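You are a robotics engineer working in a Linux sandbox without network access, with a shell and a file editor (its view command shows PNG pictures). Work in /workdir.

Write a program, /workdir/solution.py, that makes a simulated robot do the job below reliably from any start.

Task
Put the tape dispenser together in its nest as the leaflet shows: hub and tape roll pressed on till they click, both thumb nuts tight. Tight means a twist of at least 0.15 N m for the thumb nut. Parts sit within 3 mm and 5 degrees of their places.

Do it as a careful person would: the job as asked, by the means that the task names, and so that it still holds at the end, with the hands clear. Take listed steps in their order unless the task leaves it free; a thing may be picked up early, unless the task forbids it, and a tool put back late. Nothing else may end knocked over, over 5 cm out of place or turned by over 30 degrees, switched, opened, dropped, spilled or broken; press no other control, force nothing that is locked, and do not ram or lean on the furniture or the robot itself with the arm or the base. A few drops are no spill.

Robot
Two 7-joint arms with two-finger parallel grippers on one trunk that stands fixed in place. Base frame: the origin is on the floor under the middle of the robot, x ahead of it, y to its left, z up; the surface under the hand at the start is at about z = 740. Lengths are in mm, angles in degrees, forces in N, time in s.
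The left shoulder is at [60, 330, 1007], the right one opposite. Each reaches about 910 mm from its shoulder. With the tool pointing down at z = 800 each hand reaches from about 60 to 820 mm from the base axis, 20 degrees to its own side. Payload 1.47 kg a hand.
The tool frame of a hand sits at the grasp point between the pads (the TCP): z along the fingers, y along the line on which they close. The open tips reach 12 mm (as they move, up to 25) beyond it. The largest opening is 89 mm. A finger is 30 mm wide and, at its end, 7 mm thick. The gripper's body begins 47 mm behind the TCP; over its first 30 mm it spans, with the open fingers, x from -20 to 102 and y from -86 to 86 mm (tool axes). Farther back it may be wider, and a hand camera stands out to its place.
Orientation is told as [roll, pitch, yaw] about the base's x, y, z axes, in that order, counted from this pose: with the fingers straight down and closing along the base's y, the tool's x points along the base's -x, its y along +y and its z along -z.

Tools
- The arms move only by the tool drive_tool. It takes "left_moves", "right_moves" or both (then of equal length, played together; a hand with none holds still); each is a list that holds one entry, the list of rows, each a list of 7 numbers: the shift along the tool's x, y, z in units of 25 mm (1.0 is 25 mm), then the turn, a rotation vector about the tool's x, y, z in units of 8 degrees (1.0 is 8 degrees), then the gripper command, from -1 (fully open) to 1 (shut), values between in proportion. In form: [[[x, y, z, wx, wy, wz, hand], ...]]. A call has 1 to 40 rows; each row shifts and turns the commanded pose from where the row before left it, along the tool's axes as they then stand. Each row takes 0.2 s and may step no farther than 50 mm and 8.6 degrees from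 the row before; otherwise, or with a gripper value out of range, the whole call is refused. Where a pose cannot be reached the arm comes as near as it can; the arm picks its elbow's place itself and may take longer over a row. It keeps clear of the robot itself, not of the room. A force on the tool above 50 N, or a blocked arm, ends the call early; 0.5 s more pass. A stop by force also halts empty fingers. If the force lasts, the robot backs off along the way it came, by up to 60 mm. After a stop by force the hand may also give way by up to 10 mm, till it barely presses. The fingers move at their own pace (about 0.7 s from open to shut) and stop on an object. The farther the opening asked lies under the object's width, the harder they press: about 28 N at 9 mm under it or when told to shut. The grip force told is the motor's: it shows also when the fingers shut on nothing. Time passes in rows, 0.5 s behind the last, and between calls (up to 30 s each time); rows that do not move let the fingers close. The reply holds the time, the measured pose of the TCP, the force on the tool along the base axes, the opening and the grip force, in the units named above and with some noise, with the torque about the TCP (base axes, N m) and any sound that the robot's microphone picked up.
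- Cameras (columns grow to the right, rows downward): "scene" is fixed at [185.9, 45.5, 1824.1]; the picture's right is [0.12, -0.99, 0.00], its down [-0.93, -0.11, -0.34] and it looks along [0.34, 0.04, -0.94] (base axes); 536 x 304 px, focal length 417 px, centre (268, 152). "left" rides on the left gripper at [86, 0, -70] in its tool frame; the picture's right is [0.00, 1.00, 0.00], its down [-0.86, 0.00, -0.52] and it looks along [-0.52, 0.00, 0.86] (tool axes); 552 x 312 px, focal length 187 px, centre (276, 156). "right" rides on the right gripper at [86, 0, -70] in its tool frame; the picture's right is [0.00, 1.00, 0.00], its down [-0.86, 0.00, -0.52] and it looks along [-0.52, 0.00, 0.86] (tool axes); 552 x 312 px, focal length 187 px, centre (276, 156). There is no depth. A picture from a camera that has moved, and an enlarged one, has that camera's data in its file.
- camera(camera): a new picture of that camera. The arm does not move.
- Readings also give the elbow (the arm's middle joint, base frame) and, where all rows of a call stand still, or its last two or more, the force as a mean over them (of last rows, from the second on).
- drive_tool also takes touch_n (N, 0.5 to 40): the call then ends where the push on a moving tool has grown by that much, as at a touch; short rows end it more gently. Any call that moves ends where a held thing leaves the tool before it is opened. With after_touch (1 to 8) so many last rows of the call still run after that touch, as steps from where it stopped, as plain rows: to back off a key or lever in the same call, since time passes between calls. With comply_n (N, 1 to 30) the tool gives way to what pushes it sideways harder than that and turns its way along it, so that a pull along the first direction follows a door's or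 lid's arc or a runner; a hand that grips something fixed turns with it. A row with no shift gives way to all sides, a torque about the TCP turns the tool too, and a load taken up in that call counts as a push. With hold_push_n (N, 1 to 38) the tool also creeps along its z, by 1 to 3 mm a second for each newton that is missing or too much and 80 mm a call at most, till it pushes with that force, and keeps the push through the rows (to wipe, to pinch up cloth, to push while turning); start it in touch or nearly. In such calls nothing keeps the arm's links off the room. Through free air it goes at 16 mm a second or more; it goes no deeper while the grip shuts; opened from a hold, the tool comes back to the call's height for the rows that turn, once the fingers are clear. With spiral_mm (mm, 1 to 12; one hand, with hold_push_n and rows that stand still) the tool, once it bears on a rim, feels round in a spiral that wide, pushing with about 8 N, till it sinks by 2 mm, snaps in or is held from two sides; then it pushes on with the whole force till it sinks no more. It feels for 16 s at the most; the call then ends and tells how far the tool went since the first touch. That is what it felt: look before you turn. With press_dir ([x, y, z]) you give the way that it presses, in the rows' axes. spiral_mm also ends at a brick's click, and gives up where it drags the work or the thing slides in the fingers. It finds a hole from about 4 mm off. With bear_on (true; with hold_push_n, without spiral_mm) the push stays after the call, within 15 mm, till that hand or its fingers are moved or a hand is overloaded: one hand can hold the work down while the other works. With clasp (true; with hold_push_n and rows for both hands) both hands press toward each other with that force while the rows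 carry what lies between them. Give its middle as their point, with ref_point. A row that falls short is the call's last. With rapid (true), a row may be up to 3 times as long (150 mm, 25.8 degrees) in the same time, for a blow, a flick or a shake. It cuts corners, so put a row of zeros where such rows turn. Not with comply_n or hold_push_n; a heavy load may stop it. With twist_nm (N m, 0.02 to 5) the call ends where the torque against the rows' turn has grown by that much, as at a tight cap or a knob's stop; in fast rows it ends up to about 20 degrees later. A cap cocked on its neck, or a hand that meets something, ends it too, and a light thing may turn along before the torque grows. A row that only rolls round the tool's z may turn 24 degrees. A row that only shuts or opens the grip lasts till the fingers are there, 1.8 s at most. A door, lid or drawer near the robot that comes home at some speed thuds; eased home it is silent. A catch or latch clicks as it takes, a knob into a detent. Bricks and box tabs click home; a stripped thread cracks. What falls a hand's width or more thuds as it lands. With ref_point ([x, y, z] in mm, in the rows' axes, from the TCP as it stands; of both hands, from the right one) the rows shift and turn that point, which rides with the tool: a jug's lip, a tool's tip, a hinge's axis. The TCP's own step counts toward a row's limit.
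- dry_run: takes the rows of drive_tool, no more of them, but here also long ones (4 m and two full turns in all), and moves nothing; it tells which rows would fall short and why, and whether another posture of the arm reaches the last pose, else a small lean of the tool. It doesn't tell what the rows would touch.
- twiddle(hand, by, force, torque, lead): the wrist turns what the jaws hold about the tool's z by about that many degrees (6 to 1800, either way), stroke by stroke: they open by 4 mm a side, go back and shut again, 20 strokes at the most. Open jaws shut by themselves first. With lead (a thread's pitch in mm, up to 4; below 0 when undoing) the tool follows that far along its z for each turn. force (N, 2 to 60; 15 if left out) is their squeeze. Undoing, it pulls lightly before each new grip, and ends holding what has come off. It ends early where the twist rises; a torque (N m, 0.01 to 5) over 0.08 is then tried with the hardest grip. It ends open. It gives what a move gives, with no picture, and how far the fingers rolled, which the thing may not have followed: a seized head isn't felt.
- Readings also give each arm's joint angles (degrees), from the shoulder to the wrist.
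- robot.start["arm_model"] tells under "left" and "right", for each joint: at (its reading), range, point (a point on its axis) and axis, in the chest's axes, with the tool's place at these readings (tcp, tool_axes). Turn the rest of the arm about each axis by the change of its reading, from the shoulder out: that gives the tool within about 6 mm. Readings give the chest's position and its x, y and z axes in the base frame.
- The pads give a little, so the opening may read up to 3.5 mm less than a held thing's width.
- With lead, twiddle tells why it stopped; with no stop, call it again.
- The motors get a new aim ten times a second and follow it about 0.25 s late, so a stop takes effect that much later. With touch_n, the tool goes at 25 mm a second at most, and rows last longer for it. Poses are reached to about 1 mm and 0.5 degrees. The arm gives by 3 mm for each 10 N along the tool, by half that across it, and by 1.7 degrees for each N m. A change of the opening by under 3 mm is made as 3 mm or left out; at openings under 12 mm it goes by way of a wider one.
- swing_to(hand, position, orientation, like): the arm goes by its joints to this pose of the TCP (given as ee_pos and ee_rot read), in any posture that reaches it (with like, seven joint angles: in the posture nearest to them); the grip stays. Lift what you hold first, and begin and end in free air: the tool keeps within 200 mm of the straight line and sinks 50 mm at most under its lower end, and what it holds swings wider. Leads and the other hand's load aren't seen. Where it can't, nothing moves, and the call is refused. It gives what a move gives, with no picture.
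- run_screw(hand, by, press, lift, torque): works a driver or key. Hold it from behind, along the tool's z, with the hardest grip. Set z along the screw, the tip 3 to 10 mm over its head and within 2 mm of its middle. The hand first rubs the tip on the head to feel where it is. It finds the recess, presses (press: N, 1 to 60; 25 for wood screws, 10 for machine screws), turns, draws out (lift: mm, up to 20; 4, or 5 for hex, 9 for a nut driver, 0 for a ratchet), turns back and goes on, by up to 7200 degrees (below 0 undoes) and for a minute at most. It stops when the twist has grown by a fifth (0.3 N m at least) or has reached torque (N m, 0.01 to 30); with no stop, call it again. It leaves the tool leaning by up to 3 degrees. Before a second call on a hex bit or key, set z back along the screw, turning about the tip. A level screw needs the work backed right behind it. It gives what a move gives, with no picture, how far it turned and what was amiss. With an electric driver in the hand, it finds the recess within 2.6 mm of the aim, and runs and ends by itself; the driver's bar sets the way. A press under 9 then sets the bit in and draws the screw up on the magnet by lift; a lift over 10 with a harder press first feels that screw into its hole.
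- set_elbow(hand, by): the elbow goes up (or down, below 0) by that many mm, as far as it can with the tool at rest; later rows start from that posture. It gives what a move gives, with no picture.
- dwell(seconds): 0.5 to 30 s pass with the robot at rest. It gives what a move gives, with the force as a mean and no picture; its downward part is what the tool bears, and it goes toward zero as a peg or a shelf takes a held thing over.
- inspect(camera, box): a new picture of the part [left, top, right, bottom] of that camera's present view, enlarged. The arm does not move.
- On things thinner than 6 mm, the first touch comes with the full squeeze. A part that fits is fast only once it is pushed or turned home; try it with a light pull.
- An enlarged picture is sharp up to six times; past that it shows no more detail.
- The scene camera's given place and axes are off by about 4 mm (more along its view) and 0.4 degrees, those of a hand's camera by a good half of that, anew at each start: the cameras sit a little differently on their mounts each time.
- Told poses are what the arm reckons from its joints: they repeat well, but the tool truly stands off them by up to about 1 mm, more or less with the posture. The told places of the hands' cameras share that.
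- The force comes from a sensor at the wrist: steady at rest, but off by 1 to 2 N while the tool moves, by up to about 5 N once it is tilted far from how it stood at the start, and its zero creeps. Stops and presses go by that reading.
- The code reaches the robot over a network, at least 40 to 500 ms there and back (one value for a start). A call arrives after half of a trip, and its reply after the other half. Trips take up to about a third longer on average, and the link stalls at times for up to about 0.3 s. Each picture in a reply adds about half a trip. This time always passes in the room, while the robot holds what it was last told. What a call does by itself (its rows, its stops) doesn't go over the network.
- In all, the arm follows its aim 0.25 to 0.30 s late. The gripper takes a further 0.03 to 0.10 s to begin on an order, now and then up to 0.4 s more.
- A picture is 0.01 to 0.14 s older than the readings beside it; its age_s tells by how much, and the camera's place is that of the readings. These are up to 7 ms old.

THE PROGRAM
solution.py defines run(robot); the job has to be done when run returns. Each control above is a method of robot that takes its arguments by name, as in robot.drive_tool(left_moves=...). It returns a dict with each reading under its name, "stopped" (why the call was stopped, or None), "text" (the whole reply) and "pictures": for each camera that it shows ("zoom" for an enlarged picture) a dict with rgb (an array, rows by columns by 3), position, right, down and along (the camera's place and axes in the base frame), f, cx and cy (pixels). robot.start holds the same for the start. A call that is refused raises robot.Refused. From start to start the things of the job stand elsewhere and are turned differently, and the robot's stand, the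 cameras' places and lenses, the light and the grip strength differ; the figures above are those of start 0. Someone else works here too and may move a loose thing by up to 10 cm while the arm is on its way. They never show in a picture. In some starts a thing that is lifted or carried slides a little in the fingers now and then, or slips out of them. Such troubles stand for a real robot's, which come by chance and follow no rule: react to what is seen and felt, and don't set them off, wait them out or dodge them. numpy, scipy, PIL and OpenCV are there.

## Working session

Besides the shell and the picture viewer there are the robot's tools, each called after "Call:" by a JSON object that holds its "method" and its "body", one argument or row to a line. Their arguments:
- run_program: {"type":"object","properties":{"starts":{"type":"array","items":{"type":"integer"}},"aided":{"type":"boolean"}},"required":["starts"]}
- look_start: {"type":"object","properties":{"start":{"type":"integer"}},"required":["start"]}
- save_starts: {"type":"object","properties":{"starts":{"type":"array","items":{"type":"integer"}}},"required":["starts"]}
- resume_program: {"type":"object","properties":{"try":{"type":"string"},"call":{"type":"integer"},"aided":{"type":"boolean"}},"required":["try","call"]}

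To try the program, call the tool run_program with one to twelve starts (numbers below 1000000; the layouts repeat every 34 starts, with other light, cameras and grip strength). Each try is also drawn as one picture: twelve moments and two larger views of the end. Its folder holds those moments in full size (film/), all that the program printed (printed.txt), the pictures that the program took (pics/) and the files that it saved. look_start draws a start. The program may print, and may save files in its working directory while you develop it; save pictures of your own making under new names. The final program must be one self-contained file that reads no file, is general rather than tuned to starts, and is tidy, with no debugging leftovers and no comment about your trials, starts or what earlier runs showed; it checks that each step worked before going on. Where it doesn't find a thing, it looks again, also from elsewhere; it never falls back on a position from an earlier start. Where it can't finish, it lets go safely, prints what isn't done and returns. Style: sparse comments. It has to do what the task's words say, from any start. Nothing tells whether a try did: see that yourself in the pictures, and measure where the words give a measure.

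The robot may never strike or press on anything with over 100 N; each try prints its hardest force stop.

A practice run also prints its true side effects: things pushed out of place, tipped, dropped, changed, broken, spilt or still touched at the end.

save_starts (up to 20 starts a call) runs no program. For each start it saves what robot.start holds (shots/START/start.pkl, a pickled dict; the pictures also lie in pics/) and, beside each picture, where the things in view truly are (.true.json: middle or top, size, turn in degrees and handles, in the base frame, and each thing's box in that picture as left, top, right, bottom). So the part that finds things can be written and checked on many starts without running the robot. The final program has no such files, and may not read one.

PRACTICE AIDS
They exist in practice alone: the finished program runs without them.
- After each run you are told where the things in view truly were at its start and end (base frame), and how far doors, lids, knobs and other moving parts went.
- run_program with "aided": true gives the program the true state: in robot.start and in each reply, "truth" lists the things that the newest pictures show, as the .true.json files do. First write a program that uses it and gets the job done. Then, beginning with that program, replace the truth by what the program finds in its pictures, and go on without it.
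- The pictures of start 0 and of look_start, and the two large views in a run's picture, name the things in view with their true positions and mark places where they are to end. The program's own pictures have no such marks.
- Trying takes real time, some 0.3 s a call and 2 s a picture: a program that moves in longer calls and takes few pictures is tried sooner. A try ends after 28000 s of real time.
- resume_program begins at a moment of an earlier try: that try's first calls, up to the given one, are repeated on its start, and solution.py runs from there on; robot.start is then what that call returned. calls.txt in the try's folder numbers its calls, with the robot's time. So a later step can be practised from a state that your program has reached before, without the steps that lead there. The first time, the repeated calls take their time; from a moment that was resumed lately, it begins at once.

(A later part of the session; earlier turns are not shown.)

Call:
{"method": "run_program", "body": {
  "starts": [189,190,191,192,193,194,195,196,197,198,199,200]
}}

```text
start 189: the program ran to its end; ended at 876 s after 632 calls; force stops 0; side effects: none; picture: runs/115_start189/film.png
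truly, at the start (base frame, mm): dispenser frame middle [405.0, 265.0, 776.0], turned 146.0 degrees; guide sleeve middle [749.0, 14.0, 765.0], turned -6.0 degrees; rubber roller middle [726.0, 87.0, 765.0], turned 149.0 degrees; palm cover middle [416.0, -165.0, 765.0], turned -83.0 degrees; side plate middle [833.0, -421.0, 746.0], turned 89.0 degrees; roll hub middle [564.0, -162.0, 759.0], turned -123.0 degrees; spare tape roll middle [449.0, -310.0, 764.0], turned -172.0 degrees; thumb nut middle [662.0, -327.0, 746.0], turned 21.0 degrees; thumb nut middle [540.0, -258.0, 746.0], turned 54.0 degrees; plate rest middle [710.0, -180.0, 747.0], turned -90.0 degrees
truly, at the end (base frame, mm): dispenser frame middle [593.0, -9.0, 788.0], turned -90.0 degrees; guide sleeve middle [545.0, 18.0, 783.0], turned 121.0 degrees; rubber roller middle [557.0, 42.0, 783.0], turned 112.0 degrees; palm cover middle [628.0, -35.0, 783.0], turned -90.0 degrees; side plate middle [594.0, 31.0, 815.0], turned -89.0 degrees; roll hub middle [590.0, -35.0, 777.0], turned -122.0 degrees; spare tape roll middle [590.0, -35.0, 784.0], turned -142.0 degrees; thumb nut middle [557.0, 42.0, 818.0], turned 5.0 degrees; thumb nut middle [631.0, 8.0, 819.0], turned 72.0 degrees
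The dispenser is assembled.

start 190: the program ran to its end; ended at 1043 s after 676 calls; force stops 0; side effects: none; picture: runs/115_start190/film.png
truly, at the start (base frame, mm): dispenser frame middle [446.0, 175.0, 776.0], turned 156.0 degrees; guide sleeve middle [670.0, 123.0, 765.0], turned -19.0 degrees; rubber roller middle [465.0, -53.0, 765.0], turned 135.0 degrees; palm cover middle [631.0, 175.0, 765.0], turned 178.0 degrees; side plate middle [627.0, -341.0, 746.0], turned -38.0 degrees; roll hub middle [427.0, -195.0, 759.0], turned 70.0 degrees; spare tape roll middle [424.0, -354.0, 764.0], turned 170.0 degrees; thumb nut middle [577.0, -218.0, 746.0], turned -112.0 degrees; thumb nut middle [639.0, -490.0, 746.0], turned -96.0 degrees
truly, at the end (base frame, mm): dispenser frame middle [593.0, -59.0, 788.0], turned -90.0 degrees; guide sleeve middle [546.0, -31.0, 783.0], turned -30.0 degrees; rubber roller middle [558.0, -7.0, 783.0], turned -179.0 degrees; palm cover middle [629.0, -86.0, 783.0], turned -89.0 degrees; side plate middle [594.0, -20.0, 815.0], turned -90.0 degrees; roll hub middle [590.0, -85.0, 777.0], turned 69.0 degrees; spare tape roll middle [590.0, -85.0, 784.0], turned -159.0 degrees; thumb nut middle [558.0, -7.0, 818.0], turned -137.0 degrees; thumb nut middle [631.0, -43.0, 819.0], turned -139.0 degrees
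The dispenser is assembled.

start 191: the program ran to its end; ended at 917 s after 620 calls; force stops 0; side effects: none; picture: runs/115_start191/film.png
truly, at the start (base frame, mm): dispenser frame middle [478.0, 211.0, 776.0], turned 16.0 degrees; guide sleeve middle [766.0, 105.0, 765.0], turned 78.0 degrees; rubber roller middle [675.0, 88.0, 765.0], turned -35.0 degrees; palm cover middle [658.0, 184.0, 765.0], turned 118.0 degrees; side plate middle [710.0, -370.0, 746.0], turned -5.0 degrees; roll hub middle [482.0, -227.0, 759.0], turned 176.0 degrees; spare tape roll middle [430.0, -405.0, 764.0], turned -175.0 degrees; thumb nut middle [474.0, -127.0, 746.0], turned 75.0 degrees; thumb nut middle [772.0, -22.0, 746.0], turned 1.0 degrees; plate rest middle [710.0, -230.0, 747.0], turned -90.0 degrees; lamp driver middle [540.0, 820.0, 762.0], turned -95.0 degrees
truly, at the end (base frame, mm): dispenser frame middle [593.0, -59.0, 788.0], turned -90.0 degrees; guide sleeve middle [545.0, -32.0, 783.0], turned 120.0 degrees; rubber roller middle [558.0, -7.0, 783.0], turned -124.0 degrees; palm cover middle [628.0, -86.0, 783.0], turned -90.0 degrees; side plate middle [594.0, -20.0, 815.0], turned -90.0 degrees; roll hub middle [590.0, -85.0, 777.0], turned 176.0 degrees; spare tape roll middle [590.0, -85.0, 784.0], turned -145.0 degrees; thumb nut middle [631.0, -42.0, 819.0], turned 9.0 degrees; thumb nut middle [557.0, -7.0, 818.0], turned -3.0 degrees
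The dispenser is assembled.

start 192: the program ran to its end; ended at 918 s after 638 calls; force stops 0; side effects: none; picture: runs/115_start192/film.png
truly, at the start (base frame, mm): dispenser frame middle [564.0, 392.0, 776.0], turned -84.0 degrees; guide sleeve middle [513.0, 33.0, 765.0], turned 158.0 degrees; rubber roller middle [813.0, 74.0, 765.0], turned -66.0 degrees; palm cover middle [774.0, 273.0, 765.0], turned 134.0 degrees; side plate middle [709.0, -319.0, 746.0], turned -112.0 degrees; roll hub middle [620.0, -98.0, 759.0], turned 175.0 degrees; spare tape roll middle [476.0, -142.0, 764.0], turned -137.0 degrees; thumb nut middle [825.0, -156.0, 746.0], turned 99.0 degrees; thumb nut middle [677.0, -227.0, 746.0], turned 92.0 degrees; plate rest middle [760.0, -80.0, 747.0], turned -90.0 degrees
truly, at the end (base frame, mm): dispenser frame middle [643.0, 91.0, 788.0], turned -90.0 degrees; guide sleeve middle [595.0, 119.0, 783.0], turned 159.0 degrees; rubber roller middle [607.0, 143.0, 783.0], turned -170.0 degrees; palm cover middle [678.0, 64.0, 783.0], turned -90.0 degrees; side plate middle [644.0, 130.0, 815.0], turned -90.0 degrees; roll hub middle [640.0, 65.0, 777.0], turned -170.0 degrees; spare tape roll middle [640.0, 65.0, 784.0], turned -122.0 degrees; thumb nut middle [607.0, 143.0, 818.0], turned 87.0 degrees; thumb nut middle [681.0, 108.0, 819.0], turned 90.0 degrees
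The dispenser is assembled.

start 193: the program ran to its end; ended at 1187 s after 707 calls; force stops 0; side effects: none; picture: runs/115_start193/film.png
truly, at the start (base frame, mm): dispenser frame middle [520.0, 312.0, 776.0], turned 14.0 degrees; guide sleeve middle [668.0, -18.0, 765.0], turned 153.0 degrees; rubber roller middle [648.0, 351.0, 765.0], turned 93.0 degrees; palm cover middle [793.0, 94.0, 765.0], turned 109.0 degrees; side plate middle [637.0, 112.0, 758.0], turned -150.0 degrees; roll hub middle [831.0, -237.0, 759.0], turned -143.0 degrees; spare tape roll middle [448.0, -136.0, 764.0], turned -132.0 degrees; thumb nut middle [619.0, -73.0, 746.0], turned -31.0 degrees; thumb nut middle [441.0, -301.0, 746.0], turned 50.0 degrees
truly, at the end (base frame, mm): dispenser frame middle [643.0, 91.0, 788.0], turned -90.0 degrees; guide sleeve middle [596.0, 119.0, 783.0], turned 167.0 degrees; rubber roller middle [607.0, 143.0, 783.0], turned 153.0 degrees; palm cover middle [678.0, 64.0, 783.0], turned -90.0 degrees; side plate middle [644.0, 130.0, 815.0], turned -90.0 degrees; roll hub middle [640.0, 65.0, 777.0], turned -99.0 degrees; spare tape roll middle [640.0, 65.0, 784.0], turned -116.0 degrees; thumb nut middle [607.0, 143.0, 818.0], turned -34.0 degrees; thumb nut middle [681.0, 108.0, 819.0], turned 3.0 degrees
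The dispenser is assembled.

start 194: the program ran to its end; ended at 1240 s after 758 calls; force stops 0; side effects: none; picture: runs/115_start194/film.png
truly, at the start (base frame, mm): dispenser frame middle [620.0, 277.0, 776.0], turned -95.0 degrees; guide sleeve middle [557.0, 83.0, 765.0], turned 2.0 degrees; rubber roller middle [519.0, 316.0, 765.0], turned 52.0 degrees; palm cover middle [768.0, 88.0, 765.0], turned 150.0 degrees; side plate middle [626.0, -90.0, 746.0], turned 120.0 degrees; roll hub middle [833.0, -240.0, 759.0], turned -111.0 degrees; spare tape roll middle [699.0, -345.0, 764.0], turned -180.0 degrees; thumb nut middle [517.0, -91.0, 746.0], turned -166.0 degrees; thumb nut middle [725.0, -211.0, 746.0], turned -83.0 degrees
truly, at the end (base frame, mm): dispenser frame middle [643.0, 90.0, 788.0], turned -90.0 degrees; guide sleeve middle [595.0, 119.0, 783.0], turned -14.0 degrees; rubber roller middle [607.0, 143.0, 783.0], turned -52.0 degrees; palm cover middle [678.0, 64.0, 783.0], turned -90.0 degrees; side plate middle [644.0, 130.0, 815.0], turned -90.0 degrees; roll hub middle [640.0, 64.0, 777.0], turned -66.0 degrees; spare tape roll middle [640.0, 64.0, 784.0], turned -148.0 degrees; thumb nut middle [681.0, 107.0, 819.0], turned -41.0 degrees; thumb nut middle [607.0, 142.0, 818.0], turned -104.0 degrees
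The dispenser is assembled.

start 195: the program ran to its end; ended at 908 s after 628 calls; force stops 0; side effects: none; picture: runs/115_start195/film.png
truly, at the start (base frame, mm): dispenser frame middle [393.0, 242.0, 776.0], turned 73.0 degrees; guide sleeve middle [789.0, -109.0, 765.0], turned 7.0 degrees; rubber roller middle [718.0, 351.0, 765.0], turned -10.0 degrees; palm cover middle [749.0, 41.0, 765.0], turned -135.0 degrees; side plate middle [671.0, -116.0, 758.0], turned -102.0 degrees; roll hub middle [487.0, -201.0, 759.0], turned -40.0 degrees; spare tape roll middle [678.0, -249.0, 764.0], turned 88.0 degrees; thumb nut middle [747.0, -359.0, 746.0], turned -147.0 degrees; thumb nut middle [692.0, -368.0, 746.0], turned 90.0 degrees
truly, at the end (base frame, mm): dispenser frame middle [593.0, 41.0, 788.0], turned -90.0 degrees; guide sleeve middle [545.0, 69.0, 783.0], turned 123.0 degrees; rubber roller middle [557.0, 93.0, 783.0], turned -116.0 degrees; palm cover middle [627.0, 14.0, 783.0], turned -90.0 degrees; side plate middle [594.0, 80.0, 815.0], turned -90.0 degrees; roll hub middle [590.0, 15.0, 777.0], turned -10.0 degrees; spare tape roll middle [590.0, 15.0, 784.0], turned 118.0 degrees; thumb nut middle [631.0, 58.0, 819.0], turned -126.0 degrees; thumb nut middle [557.0, 93.0, 818.0], turned 56.0 degrees
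The dispenser is assembled.

start 196: the program ran to its end; ended at 1049 s after 632 calls; force stops 0; side effects: none; picture: runs/115_start196/film.png
truly, at the start (base frame, mm): dispenser frame middle [524.0, 278.0, 776.0], turned 170.0 degrees; guide sleeve middle [684.0, 124.0, 765.0], turned 44.0 degrees; rubber roller middle [764.0, 238.0, 765.0], turned 38.0 degrees; palm cover middle [713.0, 58.0, 765.0], turned 150.0 degrees; side plate middle [628.0, -242.0, 746.0], turned 33.0 degrees; roll hub middle [423.0, -182.0, 759.0], turned 141.0 degrees; spare tape roll middle [417.0, 32.0, 764.0], turned -178.0 degrees; thumb nut middle [799.0, -321.0, 746.0], turned 1.0 degrees; thumb nut middle [702.0, -362.0, 746.0], turned -89.0 degrees; plate rest middle [710.0, -130.0, 747.0], turned -90.0 degrees
truly, at the end (base frame, mm): dispenser frame middle [593.0, 41.0, 788.0], turned -90.0 degrees; guide sleeve middle [546.0, 68.0, 783.0], turned 90.0 degrees; rubber roller middle [557.0, 93.0, 783.0], turned -83.0 degrees; palm cover middle [628.0, 14.0, 783.0], turned -90.0 degrees; side plate middle [594.0, 80.0, 815.0], turned -90.0 degrees; roll hub middle [590.0, 15.0, 777.0], turned 171.0 degrees; spare tape roll middle [590.0, 15.0, 784.0], turned 167.0 degrees; thumb nut middle [631.0, 58.0, 819.0], turned 9.0 degrees; thumb nut middle [557.0, 93.0, 818.0], turned -94.0 degrees
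The dispenser is assembled.

start 197: the program ran to its end; ended at 1038 s after 674 calls; force stops 0; side effects: none; picture: runs/115_start197/film.png
truly, at the start (base frame, mm): dispenser frame middle [500.0, 329.0, 776.0], turned 79.0 degrees; guide sleeve middle [766.0, 360.0, 765.0], turned 14.0 degrees; rubber roller middle [810.0, -13.0, 765.0], turned -29.0 degrees; palm cover middle [747.0, 268.0, 765.0], turned -116.0 degrees; side plate middle [589.0, -27.0, 755.0], turned -153.0 degrees; roll hub middle [522.0, -260.0, 759.0], turned 117.0 degrees; spare tape roll middle [711.0, -297.0, 764.0], turned 171.0 degrees; thumb nut middle [813.0, -188.0, 746.0], turned 174.0 degrees; thumb nut middle [685.0, -151.0, 746.0], turned -165.0 degrees
truly, at the end (base frame, mm): dispenser frame middle [643.0, 91.0, 788.0], turned -90.0 degrees; guide sleeve middle [595.0, 119.0, 783.0], turned 44.0 degrees; rubber roller middle [607.0, 143.0, 783.0], turned -30.0 degrees; palm cover middle [678.0, 64.0, 783.0], turned -90.0 degrees; side plate middle [644.0, 131.0, 815.0], turned -90.0 degrees; roll hub middle [640.0, 65.0, 777.0], turned 146.0 degrees; spare tape roll middle [640.0, 65.0, 784.0], turned -156.0 degrees; thumb nut middle [681.0, 108.0, 819.0], turned -161.0 degrees; thumb nut middle [607.0, 143.0, 818.0], turned 167.0 degrees
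The dispenser is assembled.

start 198: the program ran to its end; ended at 1014 s after 680 calls; force stops 0; side effects: none; picture: runs/115_start198/film.png
truly, at the start (base frame, mm): dispenser frame middle [419.0, 342.0, 776.0], turned 12.0 degrees; guide sleeve middle [760.0, -11.0, 765.0], turned -106.0 degrees; rubber roller middle [476.0, 111.0, 765.0], turned 13.0 degrees; palm cover middle [580.0, 113.0, 765.0], turned 173.0 degrees; side plate middle [648.0, -185.0, 756.0], turned 36.0 degrees; roll hub middle [488.0, -178.0, 759.0], turned -50.0 degrees; spare tape roll middle [557.0, -399.0, 764.0], turned -30.0 degrees; thumb nut middle [427.0, -16.0, 746.0], turned -107.0 degrees; thumb nut middle [792.0, -231.0, 746.0], turned -54.0 degrees; plate rest middle [620.0, -232.0, 747.0], turned -105.0 degrees
truly, at the end (base frame, mm): dispenser frame middle [593.0, -8.0, 788.0], turned -90.0 degrees; guide sleeve middle [545.0, 20.0, 783.0], turned 0.0 degrees; rubber roller middle [556.0, 43.0, 783.0], turned 45.0 degrees; palm cover middle [629.0, -34.0, 783.0], turned -88.0 degrees; side plate middle [594.0, 32.0, 815.0], turned -89.0 degrees; roll hub middle [590.0, -34.0, 777.0], turned -50.0 degrees; spare tape roll middle [590.0, -34.0, 784.0], turned 0.0 degrees; thumb nut middle [631.0, 9.0, 819.0], turned -130.0 degrees; thumb nut middle [557.0, 44.0, 818.0], turned -85.0 degrees; plate rest middle [620.0, -233.0, 747.0], turned -105.0 degrees
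The dispenser is assembled.

start 199: the program ran to its end; ended at 1096 s after 726 calls; force stops 0; side effects: none; picture: runs/115_start199/film.png
truly, at the start (base frame, mm): dispenser frame middle [410.0, 295.0, 776.0], turned 47.0 degrees; guide sleeve middle [530.0, 151.0, 765.0], turned 37.0 degrees; rubber roller middle [709.0, 205.0, 765.0], turned 92.0 degrees; palm cover middle [462.0, 81.0, 765.0], turned -12.0 degrees; side plate middle [586.0, 63.0, 758.0], turned 76.0 degrees; roll hub middle [742.0, -1.0, 759.0], turned -30.0 degrees; spare tape roll middle [364.0, -308.0, 764.0], turned -162.0 degrees; thumb nut middle [443.0, -95.0, 746.0], turned -62.0 degrees; thumb nut middle [697.0, -425.0, 746.0], turned 97.0 degrees
truly, at the end (base frame, mm): dispenser frame middle [593.0, 41.0, 788.0], turned -90.0 degrees; guide sleeve middle [545.0, 68.0, 783.0], turned 30.0 degrees; rubber roller middle [557.0, 93.0, 783.0], turned -2.0 degrees; palm cover middle [629.0, 14.0, 783.0], turned -89.0 degrees; side plate middle [594.0, 81.0, 815.0], turned -90.0 degrees; roll hub middle [590.0, 15.0, 777.0], turned -15.0 degrees; spare tape roll middle [590.0, 15.0, 784.0], turned -133.0 degrees; thumb nut middle [631.0, 58.0, 819.0], turned -81.0 degrees; thumb nut middle [557.0, 93.0, 818.0], turned 142.0 degrees
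The dispenser is assembled.

start 200: the program ran to its end; ended at 1158 s after 746 calls; force stops 0; side effects: none; picture: runs/115_start200/film.png
truly, at the start (base frame, mm): dispenser frame middle [688.0, 294.0, 776.0], turned -78.0 degrees; guide sleeve middle [734.0, 166.0, 765.0], turned 138.0 degrees; rubber roller middle [486.0, 367.0, 765.0], turned -17.0 degrees; palm cover middle [789.0, 129.0, 765.0], turned -80.0 degrees; side plate middle [726.0, -296.0, 746.0], turned 117.0 degrees; roll hub middle [621.0, -63.0, 759.0], turned 120.0 degrees; spare tape roll middle [577.0, -229.0, 764.0], turned 153.0 degrees; thumb nut middle [692.0, -194.0, 746.0], turned 96.0 degrees; thumb nut middle [523.0, -39.0, 746.0], turned 54.0 degrees; plate rest middle [760.0, -80.0, 747.0], turned -90.0 degrees
truly, at the end (base frame, mm): dispenser frame middle [643.0, 91.0, 788.0], turned -90.0 degrees; guide sleeve middle [595.0, 118.0, 783.0], turned 120.0 degrees; rubber roller middle [607.0, 142.0, 783.0], turned 82.0 degrees; palm cover middle [678.0, 64.0, 783.0], turned -90.0 degrees; side plate middle [644.0, 131.0, 815.0], turned -90.0 degrees; roll hub middle [640.0, 65.0, 777.0], turned 135.0 degrees; spare tape roll middle [640.0, 65.0, 784.0], turned 166.0 degrees; thumb nut middle [607.0, 143.0, 818.0], turned 52.0 degrees; thumb nut middle [681.0, 108.0, 819.0], turned 52.0 degrees
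The dispenser is assembled.
```

```bash
cd /workdir && sed -n 1,420p src/e_job.py
```

```text
# ---------------------------------------------------------------- the job

Grip = namedtuple("Grip", "point along width play")
Plan = namedtuple("Plan", "cost arm grip hold opening start goal")


def cover_grip(angle, radius=53.8, z=41, width=4.7):
    return Grip((*arc(radius, angle, angle, 1, COVER_AXIS)[0], z), angle + 90, width, 5)


# Where the fingertips take each part, the heading of the held faces, their distance and the room to let go.
GRIPS = {FRAME: [Grip((-75.2, 22.5, 33), 51, 5.9, 8)],
         HUB: [Grip((0, 0, 18), 0, 19.5, 8)],
         TAPE: [Grip((0, side * 42, 30), 0, 15, 8) for side in (1, -1)],
         SLEEVE: [Grip((0, 0, 30), 0, 13, 5)],
         ROLLER: [Grip((0, 0, 28), 0, 28, 6)],
         COVER: [cover_grip(angle) for angle in (80, 95, 65, 105, 50)],
         PLATE: [Grip((*RIB_MIDDLE, 5), RIB_HEADING, 12, 8), Grip((*RIB_MIDDLE, 5), RIB_HEADING + 90, 30, 6)],
         NUT: [Grip((0, 0, 2.5), 0, 23, 4)]}
# The grip on a toppled part, and how far past its point a corner of the fingers reaches.
RIGHTING = {SLEEVE: (Grip((0, 0, 28), 0, 13, 5), 4.8), ROLLER: (Grip((0, 0, 28), 0, 28, 6), 12),
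            COVER: (cover_grip(30, 54.4, 32, 3.2), 10), NUT: (Grip((0, 0, 2.5), 0, 23, 4), 9.8)}
# Each part with its seat in the frame, in the leaflet's order.
STEPS = [(FRAME, (0, 0, 0)), (HUB, (0, 0, 5.7)), (TAPE, (0, 0, 7.7)), (SLEEVE, (*PIN, 5.7)), (ROLLER, (*STUD_A, 5.7)),
         (COVER, (*np.negative(COVER_AXIS), 5.7)), (PLATE, (*PLATE_AT, 57)),
         (NUT, (*STUD_A, 60.5)), (NUT, (*STUD_B, 60.5))]
# How far over its seat a part meets its post, and how far over it the fingers let it go.
ENTRY = {FRAME: 5, HUB: 35.5, TAPE: 36, SLEEVE: 49.5, ROLLER: 67.5, COVER: 67.5, PLATE: 16, NUT: 12.5}
RELEASE = {FRAME: 0, HUB: 2, TAPE: 7, SLEEVE: 0, ROLLER: 0, COVER: 10, PLATE: 2, NUT: 7}
CLEAR_Z = TABLE_Z + 12 + STUD_TOP + 15
THREAD = 6  # turns of 1 mm that a thumb nut runs down
TIGHT = 0.18
GOOD_MATCH = 0.5


def plain_holds(grips, both_ways=True):
    """Ways to hold a part from above, as (cost, grip, tool pose in the grips' frame), the cheapest first."""
    found, yaws = [], (0, 180) if both_ways else (0,)
    for (rank, grip), yaw, tilt in product(enumerate(grips), yaws, (0, 10, -10, 20, -20, 28, 36, 44, 52)):
        low = 15 * np.sin(np.radians(tilt))
        T = pointing_down(grip.point, grip.along + yaw, tilt) @ pose((low, 0, -tip_reach(grip.width)))
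        found.append((abs(tilt) + 2 * rank * both_ways, grip, raised(T, abs(low) - low ** 2 / 15)))
    return sorted(found, key=lambda hold: hold[0])


def shifting_holds(kind, rest):
    """Holds that move a toppled part as it lies: by its two ends or, if it is round, by its sides."""
    lying = raised(kind.lying(rest, np.zeros(3), 0), -TABLE_Z)
    found = plain_holds([Grip((0, 0, 1.7), 0, GRIPS[kind][0].width, 6), Grip((0, 0, 1.7), 90, kind.height, 6)])
    if kind is COVER:
        wall, found = apply(lying, [cover_grip(angle).point for angle in (66, 110, 42, 130)]), []
        for slant in (0, 10, -10, 16, -16):  # a hand that leans sideways reaches farther, but one finger bites less
            finger = pose((0, np.sign(slant) * kind.height / 2, tip_reach(kind.height)))
            grips = [Grip((x, 0, 3 + abs(slant) / 5 if slant else max(z - 10, 3)), 0, kind.height, 6)
                     for x, _, z in wall if z > 1.2 * abs(slant)]
            found += [(cost + 6 * abs(slant), grip, T @ finger @ pose(R=turn((slant, 0, 0))) @ inv(finger))
                      for cost, grip, T in plain_holds(grips)]
    return [(cost, grip, inv(lying) @ T) for cost, grip, T in sorted(found, key=lambda hold: hold[0])]


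def righting_holds(kind):
    """Slanted holds, with which a hand can have the part both lying and standing."""
    (grip, bite), found = RIGHTING[kind], []
    for yaw, tilt in product((0, 180) if kind.turns else (0,), (-44, -35, -27, 46, 55, 63, 70)):
        ahead = np.sign(tilt) * (bite - 15 * np.cos(np.radians(tilt)))
        tip = flat_pose(*grip.point, grip.along + yaw) @ pointing_down((ahead, 0, 0), 0, tilt)
        found.append((0, grip, tip @ pose((0, 0, -tip_reach(grip.width)))))
    return found


def upending_holds():
    """Slanted holds that take an upside-down nut with one corner of the fingers, to stand it on its edge."""
    grip = GRIPS[NUT][0]
    return [(0, grip, NUT.flip @ pointing_down((-1, 0, 1.7), 0, tilt) @ pose((15, 0, -tip_reach(grip.width))))
            for tilt in (63, 55)]


def holds(kind, start, goal):
    if upside_down(goal):
        return [(cost, grip, kind.flip @ T) for cost, grip, T in plain_holds(GRIPS[kind], False)]
    if kind is NUT and upside_down(start):
        return upending_holds()
    if toppled(start) and kind in RIGHTING:
        return shifting_holds(kind, kind.rest_at(start)) if toppled(goal) else righting_holds(kind)
    return plain_holds(GRIPS[kind], bool(kind.turns))


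def spins(kind, T):
    """The poses in which the part lies just as at T."""
    ends = [T] + [T @ kind.flip] * int(toppled(T) and kind in (SLEEVE, ROLLER))
    return [E @ flat_pose(0, 0, 0, yaw) for E in ends for yaw in range(0, 1 if kind.turns else 360, 15)]


class Thing:
    def __init__(self, kind, seat=None):
        self.kind, self.seat, self.pose = kind, seat, None
        self.fitted, self.done, self.turned = False, False, 0

    @property
    def middle(self):
        return apply(self.pose, self.kind.middle)

    @property
    def corners(self):
        return apply(self.pose, self.kind.body.corners)


class Job:
    def __init__(self, robot):
        self.setbacks = (Trouble, robot.Refused, ValueError, cv2.error)
        self.arms = [Arm(robot, "left"), Arm(robot, "right")]
        self.parts = [Thing(kind, pose(seat)) for kind, seat in STEPS]
        self.frame, self.cover, self.plate = (thing for thing in self.parts if thing.kind in (FRAME, COVER, PLATE))
        self.nest = Thing(NEST)
        self.things = [self.nest, Thing(REST), *self.parts]
        self.leaflet = np.zeros((0, 3))

    def seat(self, thing):
        in_frame = self.frame.fitted and thing is not self.frame
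        return (self.frame.pose if in_frame else self.nest.pose @ FRAME_IN_NEST) @ thing.seat

    def covers(self, *without):
        return [(t.pose, t.kind.body) for t in self.parts if t.fitted and t not in without]

    # ------------------------------------------------------------ getting about

    def nearest(self, p, bias=40):
        """The arm nearest to p, with a bias for the one at work."""
        return min(self.arms, key=lambda arm: np.linalg.norm(arm.shoulder - p) + bias * same(arm.aim, arm.home))

    @staticmethod
    def aloft(T, gap=OPEN, load=None):
        """T, raised till the hand and the points it carries pass over everything."""
        low = min(lowest(T, gap), np.inf if load is None else apply(T, load)[:, 2].min())
        return raised(T, max(CLEAR_Z - low, 0))

    def travel(self, arm, T):
        """Goes to T over everything on the table, turning the hand well in front of the leaflet."""
        for other in self.arms:
            if other is not arm and T is not arm.home and not np.allclose(other.aim, other.home, atol=5):
                self.travel(other, other.home)
        load = apply(arm.held, arm.load.kind.body.corners) if arm.load else None
        ends = [self.aloft(E, arm.gap, load) for E in (arm.aim, T)]
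        limit = self.leaflet[:, 0].min(initial=850) - 90
        inner = []
        if angle_between(T, arm.aim) > 30:
            inner = [pose((min(limit - E[0, 3], 0), 0, 0)) @ E for E in ends]
            erect = [self.aloft(straightened(E), arm.gap, load) for E in inner]
            inner = [S if tilt_of(E) > 22 and arm.reaches(S) else E for E, S in zip(inner, erect)]
        route = [arm.aim, ends[0], *inner, ends[1], T]
        arm.move(*[B for A, B in zip(route, route[1:-1]) if not (same(A, B) or same(B, T))], T)
        if not arm.load and abs(arm.joints[2]) > 25:
            arm.swing(T)

    # ------------------------------------------------------------ looking

    def scan(self, arm, x, y, height=390):
        """A view down on the table round (x, y), from a place that neither folds nor stretches the arm."""
        for stand in range(int(np.clip(x, 490, 770)), 480, -10):
            T = pointing_down((stand, y, TABLE_Z + height), 0, 15 + heading((height, x - stand)))
            T = T @ pose(-arm.eye[:3, 3])
            if T[0, 3] < 600 or arm.reaches(T):
                break
        self.travel(arm, T)
        return arm.look(apply(T @ arm.eye, [(0, -72, 100), (0, 8, 100)]))

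    def spot(self, views):
        """Updates the loose things that show in the views."""
        loose = [thing for thing in self.things if not thing.fitted]
        found = [(quality, kind, T, view.camera[:3, 3]) for kind in KINDS if any(t.kind is kind for t in loose)
                 for view in views for quality, T in detect(view, kind) if quality > GOOD_MATCH]
        known = [thing for thing in self.things if thing.fitted]
        for quality, kind, T, eye in sorted(found, key=lambda f: -f[0]):
            points = apply(T, kind.patch.corners[::4])
            if any(t.kind.body.hit(apply(inv(t.pose), eye), apply(inv(t.pose), points), 1.3).mean() > 0.6
                   for t in known if t.kind.colour != "wood" or kind.colour == "wood"):
                continue
            middle = apply(T, kind.middle)
            twice = distance_to([t.middle for t in known if t.kind is kind], middle) < kind.radius
            if twice or behind(self.leaflet, eye, middle) or abs(middle[1]) > 640:
                continue
            moves = [(25 if t.pose is None else np.linalg.norm(t.middle - middle), k)
                     for k, t in enumerate(loose) if t.kind is kind]
            if moves and (min(moves)[0] <= 25 or (quality > 0.7 and min(moves)[0] < 130)):
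                known.append(loose.pop(min(moves)[1]))
                known[-1].pose = T
                note("spot", kind.name, quality, T)

    def survey(self):
        """Finds the nest, the leaflet and the parts, and how each camera sits."""
        views = [self.scan(arm, x, y * arm.sign) for arm in self.arms
                 for x, y in ((410, 300), (590, 300), (750, 300), (720 if arm.sign > 0 else 450, 0))]
        self.leaflet = find_leaflet(views)
        for x, y in ((600, 0), (530, -100), (670, -100), (670, 120), (530, 120)):
            views.append(self.scan(self.arms[y <= 0], x, y))
            quality, nest = max((f for view in views for f in detect(view, NEST)), key=lambda f: f[0], default=(0, 0))
            if quality > GOOD_MATCH:
                break
        else:
            raise Trouble("the nest was not found")
        self.nest.pose, self.nest.fitted = nest, True
        for arm in self.arms[::-1]:
            away, close = self.nest.middle - arm.shoulder, []
            x, y, _ = self.nest.middle - unit(away * (1, 1, 0)) * max(np.hypot(*away[:2]) - 650, 0)
            for roll, height in ((90, 250), (90, 150), (0, 150), (-90, 150), (-90, 250)):
                self.travel(arm, pointing_down((x, y, TABLE_Z + height), heading(away) + roll))
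                close.append(arm.look(self.nest.corners))
            self.nest.pose = calibrate(arm.mount, self.nest.pose, close)
            note("calibrated", arm.side, arm.mount, self.nest.pose, np.mean([agreement(NEST.marks, self.nest.pose, view) for view in close]))
            if np.mean([agreement(NEST.marks, self.nest.pose, view) for view in close]) < GOOD_MATCH:
                arm.mount[:] = 0
                raise Trouble(f"the {arm.side} camera does not make out the nest")
        self.spot(views)
        note("survey", self.leaflet.min(0, initial=9999), self.leaflet.max(0, initial=0), views=views, items=[(t.pose, t.kind) for t in self.things if t.pose is not None])

    def views_of(self, p, radius, covers=()):
        """Up to three views, from places well apart, down on what lies round the point p."""
        arm, options, eyes, views = self.nearest(p), [], [], []
        for x, y, roll, tilt in product(range(-200, 121, 40), range(-120, 121, 40), (0, 60, -60), (15, 30, 45)):
            eye = np.array([p[0] + x, p[1] + y, TABLE_Z + 250])
            T = pointing_down(eye, heading(eye - arm.shoulder) + roll, tilt) @ pose(-arm.eye[:3, 3])
            u, v, w = apply(inv(T @ arm.eye), p)
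            if abs(u) < w and -0.55 * w < v < 0.1 * w:
                options.append((np.hypot(x, y) + abs(roll) + 2 * tilt, eye, T))
        for _, eye, T in sorted(options, key=lambda option: option[0]):
            if len(eyes) < 3 and distance_to(eyes, eye) > 75 and self.rate(arm, T, OPEN, self.leaflet, 10):
                self.travel(arm, T)
                eyes.append(eye)
                views.append(arm.look(p + grid((radius, radius), (radius, radius))[:, :3], covers))
        return views

    def examine(self, kind, T):
        """Looks closely whether a part lies at about T. Gives the quality and its pose."""
        views = self.views_of(apply(T, kind.middle), kind.radius + 5)
        if len(views) < 2:
            return 0, T
        quality, T = fit_freely(kind, T, views)
        note("examine", kind.name, quality, T, views=views, items=[(T, kind)])
        return quality, T

    def search(self, thing, near):
        """Looks for a part from one place after another, starting nearest to where it was."""
        kind, seat, thing.pose = thing.kind, self.seat(thing), None
        others = [(t.pose, t.kind.body) for t in self.parts if t.pose is not None and t.kind.colour == kind.colour]
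        others += [(self.nest.pose, Shape((12, 17, *RIM)))] * (kind.colour == "grey")
        places = [(x, y) for x in (380, 510, 640, 770, 890) for y in range(-450, 451, 100)]
        views, tried, best = [], [], (0, None)
        guesses = [(1, raised(seat, 6))] if distance_to(near, seat[:3, 3]) < 60 else []
        for x, y in sorted(places, key=lambda p: np.hypot(*(p - near[:2]))):
            views.append(self.scan(self.arms[int(y + 110 * np.sign(near[1]) < 0)], x, y, 350))
            self.spot(views[-1:])
            note("search", kind.name, x, y, views=views[-1:], items=[(t.pose, t.kind) for t in self.things if t.pose is not None])
            guesses += detect_fallen(views, kind, others, self.leaflet)
            guesses += [] if thing.pose is None else [(0.9, thing.pose)]
            thing.pose, enough = None, max(0.75 - 0.01 * len(views), 0.55)
            for quality, T in sorted(guesses, key=lambda guess: -guess[0]):
                fresh = distance_to(tried, apply(T, kind.middle)) > 4
                if fresh and best[0] < enough and quality > max(0.7 - 0.05 * len(views), 0.35):
                    tried.append(apply(T, kind.middle))
                    best = max(best, self.examine(kind, T), key=lambda found: found[0])
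            quality, T = best
            if quality >= enough:
                off, slack = (inv(seat) @ T)[:3, 3], 20 if kind in (HUB, TAPE, NUT) else 2
                thing.fitted = np.hypot(*off[:2]) < 2 and off[2] < slack and lean(T) < 2 and not kind.turns
                thing.pose = seat if thing.fitted else T
                return
        raise Trouble(f"the {kind.name} was not found")

    def sight(self, thing, plan):
        """Measures a part from over its grasp. Tells whether the plan still holds."""
        arm, kind = plan.arm, thing.kind
        over = self.aloft(plan.start @ plan.hold)
        aside = pose(-60 * unit(over[:3, 0] * (1, 1, 0))) @ over
        if not self.rate(arm, aside, OPEN, self.leaflet, 10):
            aside = pose(-50 * unit((over[:3, 3] - arm.shoulder) * (1, 1, 0))) @ over
        views = []
        for T in (aside, over):
            self.travel(arm, T)
            views.append(arm.look(thing.corners))
        wide = arm.look()
        tilt = 8 if kind is PLATE or 1 < lean(plan.start) % 90 < 89 else 0
        spread = (6, 6, 4 if tilt else 1.5, tilt, tilt, 5 if kind.turns or toppled(plan.start) else 0)
        T, match = fit(kind.marks_at(plan.start), plan.start, views, spread, 4, pose(thing.middle),
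                       grid((8, 0.8), (8, 0.8), (3, 1.5)))
        note("sight", kind.name, T, inv(plan.start) @ T, match, views=views + [wide], items=[(T, kind)])
        self.spot([wide])
        T = raised(T, max(kind.sunk(T), 0))
        if kind is NUT and not toppled(T) and agreement(NUT_COLLAR, T, views[1]) > 0.2:
            T = T @ kind.flip
        thing.pose = T if match.min() > GOOD_MATCH - 0.1 * toppled(T) else None
        points = self.obstacles(thing, T[:3, 3])
        return thing.pose is T and self.rate(arm, T @ plan.hold, plan.opening, points, 0.5, CLEAR_Z - T[2, 3])

    def in_hand(self, arm):
        """Measures how the held part lies in the fingers, where it is likelier to slide than to swivel."""
        kind, expected = arm.load.kind, arm.tool @ arm.held
        if arm.gap < 1:
            raise Trouble(f"the {kind.name} slipped out")
        view, needed = arm.look(apply(expected, kind.body.corners)), GOOD_MATCH - 0.1
        for swivel, tries in ((0.4, grid(0, (1.5, 0.75), (12, 0.6))), (1.5, grid((3, 1), (1, 1), (18, 1), 0, (20, 2)))):
            T, (match,) = fit(kind.marks_at(expected), expected, [view], (0.6, 1, 2, 0.5, swivel, 1), 2,
                              arm.tool @ pose((0, 0, 17)), tries)
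            if match > needed:
                note("in hand", pose((0, 0, -17)) @ inv(arm.tool) @ T @ inv(expected) @ arm.tool @ pose((0, 0, 17)), match, arm.gap, views=[view], items=[(T, kind)], held=arm.held, tool=arm.tool)
                arm.held, needed = inv(arm.tool) @ T, match + 0.06

    def sight_seat(self, thing, arm):
        """Measures, from where the hand is now, the nest and the frame in it."""
        covers = self.covers(self.frame) + ([(arm.tool @ arm.held, thing.kind.body)] if arm.load else [])
        view = arm.look(self.nest.corners, covers + self.covers())
        nest, (match,) = fit(NEST.marks, self.nest.pose, [view], (1, 1, 0, 0, 0, 0.2))
        note("nest", inv(self.nest.pose) @ nest, match)
        if match > GOOD_MATCH:
            self.nest.pose = nest
        if not self.frame.fitted:
            return
        view.covers[1:], T = covers, self.nest.pose @ FRAME_IN_NEST
        self.frame.pose, _ = fit(NESTED_FRAME_MARKS, T, [view], (0.5, 0.5, 0, 0, 0, 0.3), 1, T @ pose(FRAME.middle),
                                 grid((1, 0.5), (1, 0.5)))
        note("frame", inv(T) @ self.frame.pose, _, views=[view], items=[(self.frame.pose, FRAME)])

    # ------------------------------------------------------------ planning

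    def obstacles(self, without, near):
        points = np.vstack([self.leaflet] + [apply(t.pose, t.kind.body.points) for t in self.things
                                             if t is not without and t.pose is not None])
        distance = np.linalg.norm(points[:, :2] - near[:2], axis=1)
        return points[distance < 130 + 1.3 * (points[:, 2] - TABLE_Z)]

    @staticmethod
    def rate(arm, T, gap, points, least=0.5, lift=0):
        """The cost of having the hand at T and `lift` over it, or None where it can't be."""
        if tilt_of(T) > 72 or not (arm.reaches(T) and arm.reaches(raised(T, lift))):
            return None
        room = clearance(T, gap, points[points[:, 2] > lowest(T, gap) - 10])
        balks = sum(angle_between(T, B) < 20 and distance_to(B[:3, 3], T[:3, 3]) < 70 for B in arm.balked)
        cost = (arm.roll(T) / 100) ** 2 + max(tilt_of(T) - 40, 0) / 5 + 12 / min(room + 1, 10) + 10 * balks
        return cost if room > least else None

    def plan(self, thing, start, goals):
        """The cheapest way to take the part from `start` to one of the goals, or None."""
        kind, best = thing.kind, None
        here = self.obstacles(thing, start[:3, 3])
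        there = [self.obstacles(thing, goal[:3, 3]) for goal in goals]

        def ways(arm, hold, place, gap, points):
            return [(cost, gap, T) for T in spins(kind, place)
                    if (cost := self.rate(arm, T @ hold, gap, points, 0.5, CLEAR_Z - T[2, 3]))]

        for (cost, grip, hold), arm in product(holds(kind, start, goals[0]), self.arms):
            if best and best.cost < cost + 2.4:
                break
            picks = [(c + extra, gap, T) for extra, spare in ((0, 18), (3, 7))
                     for c, gap, T in ways(arm, hold, start, grip.width + spare, here)]
            puts = picks and [way for goal, points in zip(goals, there)
                              for way in ways(arm, hold, goal, grip.width + grip.play, points)]
            if puts:
                pick, put = (min(options, key=lambda way: way[0]) for options in (picks, puts))
                if not best or cost + pick[0] + put[0] < best.cost:
                    best = Plan(cost + pick[0] + put[0], arm, grip, hold, pick[1], pick[2], put[2])
        return best

    def relay(self, thing, goal):
        """A plan that puts the part on a free spot from which it gets on: standing if that can be, else lying.
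        An arched cover is tipped over its end, from where it rolls onto its back."""
        kind = thing.kind
        taken = np.vstack([apply(t.pose, t.kind.body.points) for t in self.things if t.pose is not None])
        places = [np.array([x, y, TABLE_Z]) for x in range(380, 740, 40) for y in range(-360, 361, 40)]
        places = [place for place in places if distance_to(taken, place) > max(kind.radius + 10, 40)]
        centre = (450, 0.5 * thing.middle[1] * toppled(thing.pose))
        places = sorted(places, key=lambda p: distance_to(p, centre) - min(distance_to(taken, p), 120))[:10]
        lifts = (0, 3, 6, 12) if kind is NUT and toppled(thing.pose) else (0,)
        rests = kind.rests[:1 + toppled(thing.pose)] + [ON_HEAD] * int(kind is NUT and upside_down(thing.pose))
        if kind.rest_at(thing.pose) is ARCHED:
            rests = [ON_END, ARCHED]

        def lays(k, place):
            yaws = range(0, 360, 90) if k else range(0, kind.turns or 1, 45)
            return [kind.lying(rests[k], place, yaw) for yaw in yaws]

        for (k, rest), place in product(enumerate(rests), places):
            puts, onward = lays(k, place), [raised(T, min(lifts[-1], 6)) for T in lays(k - 1, place)] if k else [goal]
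            for lift, T in product(lifts, puts):
                first = self.plan(thing, thing.pose, [raised(T, lift)])
                if first and rest is ON_END:
                    if distance_to(taken, place + 50 * T[:3, 1]) > 60:
                        return first
                elif first and (second := self.plan(thing, T, onward)) and (second.cost < 25 or rest is ARCHED):
                    return first
        return None

    # ------------------------------------------------------------ handling

    def pick(self, thing, plan):
        arm, kind = plan.arm, thing.kind
        grasp = thing.pose @ plan.hold
        way = thing.pose[:3, 2] * (kind.height - plan.grip.point[2] + 8)
        if toppled(thing.pose):
            way = 35 * unit(UP - grasp[2, 1] * grasp[:3, 1])
        arm.asked_gap = plan.opening
        arm.settle(pose(way) @ grasp)
        if not arm.feel(-way):
            short = np.linalg.norm(arm.tool[:3, 3] - grasp[:3, 3])
            if short > 3:
                raise Trouble(f"the fingers met something at the {kind.name}")
            arm.move(raised(arm.aim, 0.7))
        arm.jaws(0)
        if abs(arm.gap - plan.grip.width) > 2.5:
            arm.jaws(plan.opening)
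            raise Trouble(f"the fingers missed the {kind.name}")
        x, _, z = (inv(arm.tool) @ grasp)[:3, 3]
        arm.load, arm.held, arm.heard = thing, pose((x, 0, z)) @ inv(plan.hold), ""
        note("closed", arm.gap, inv(arm.tool) @ grasp)
        arm.move(pose(12 * unit(way)) @ arm.aim, stride=8)

    def carry(self, arm, goal):
        """Takes the held part over a goal and looks how it lies in the fingers."""
        self.travel(arm, self.aloft(goal @ inv(arm.held), arm.gap, apply(arm.held, arm.load.kind.body.corners)))
```

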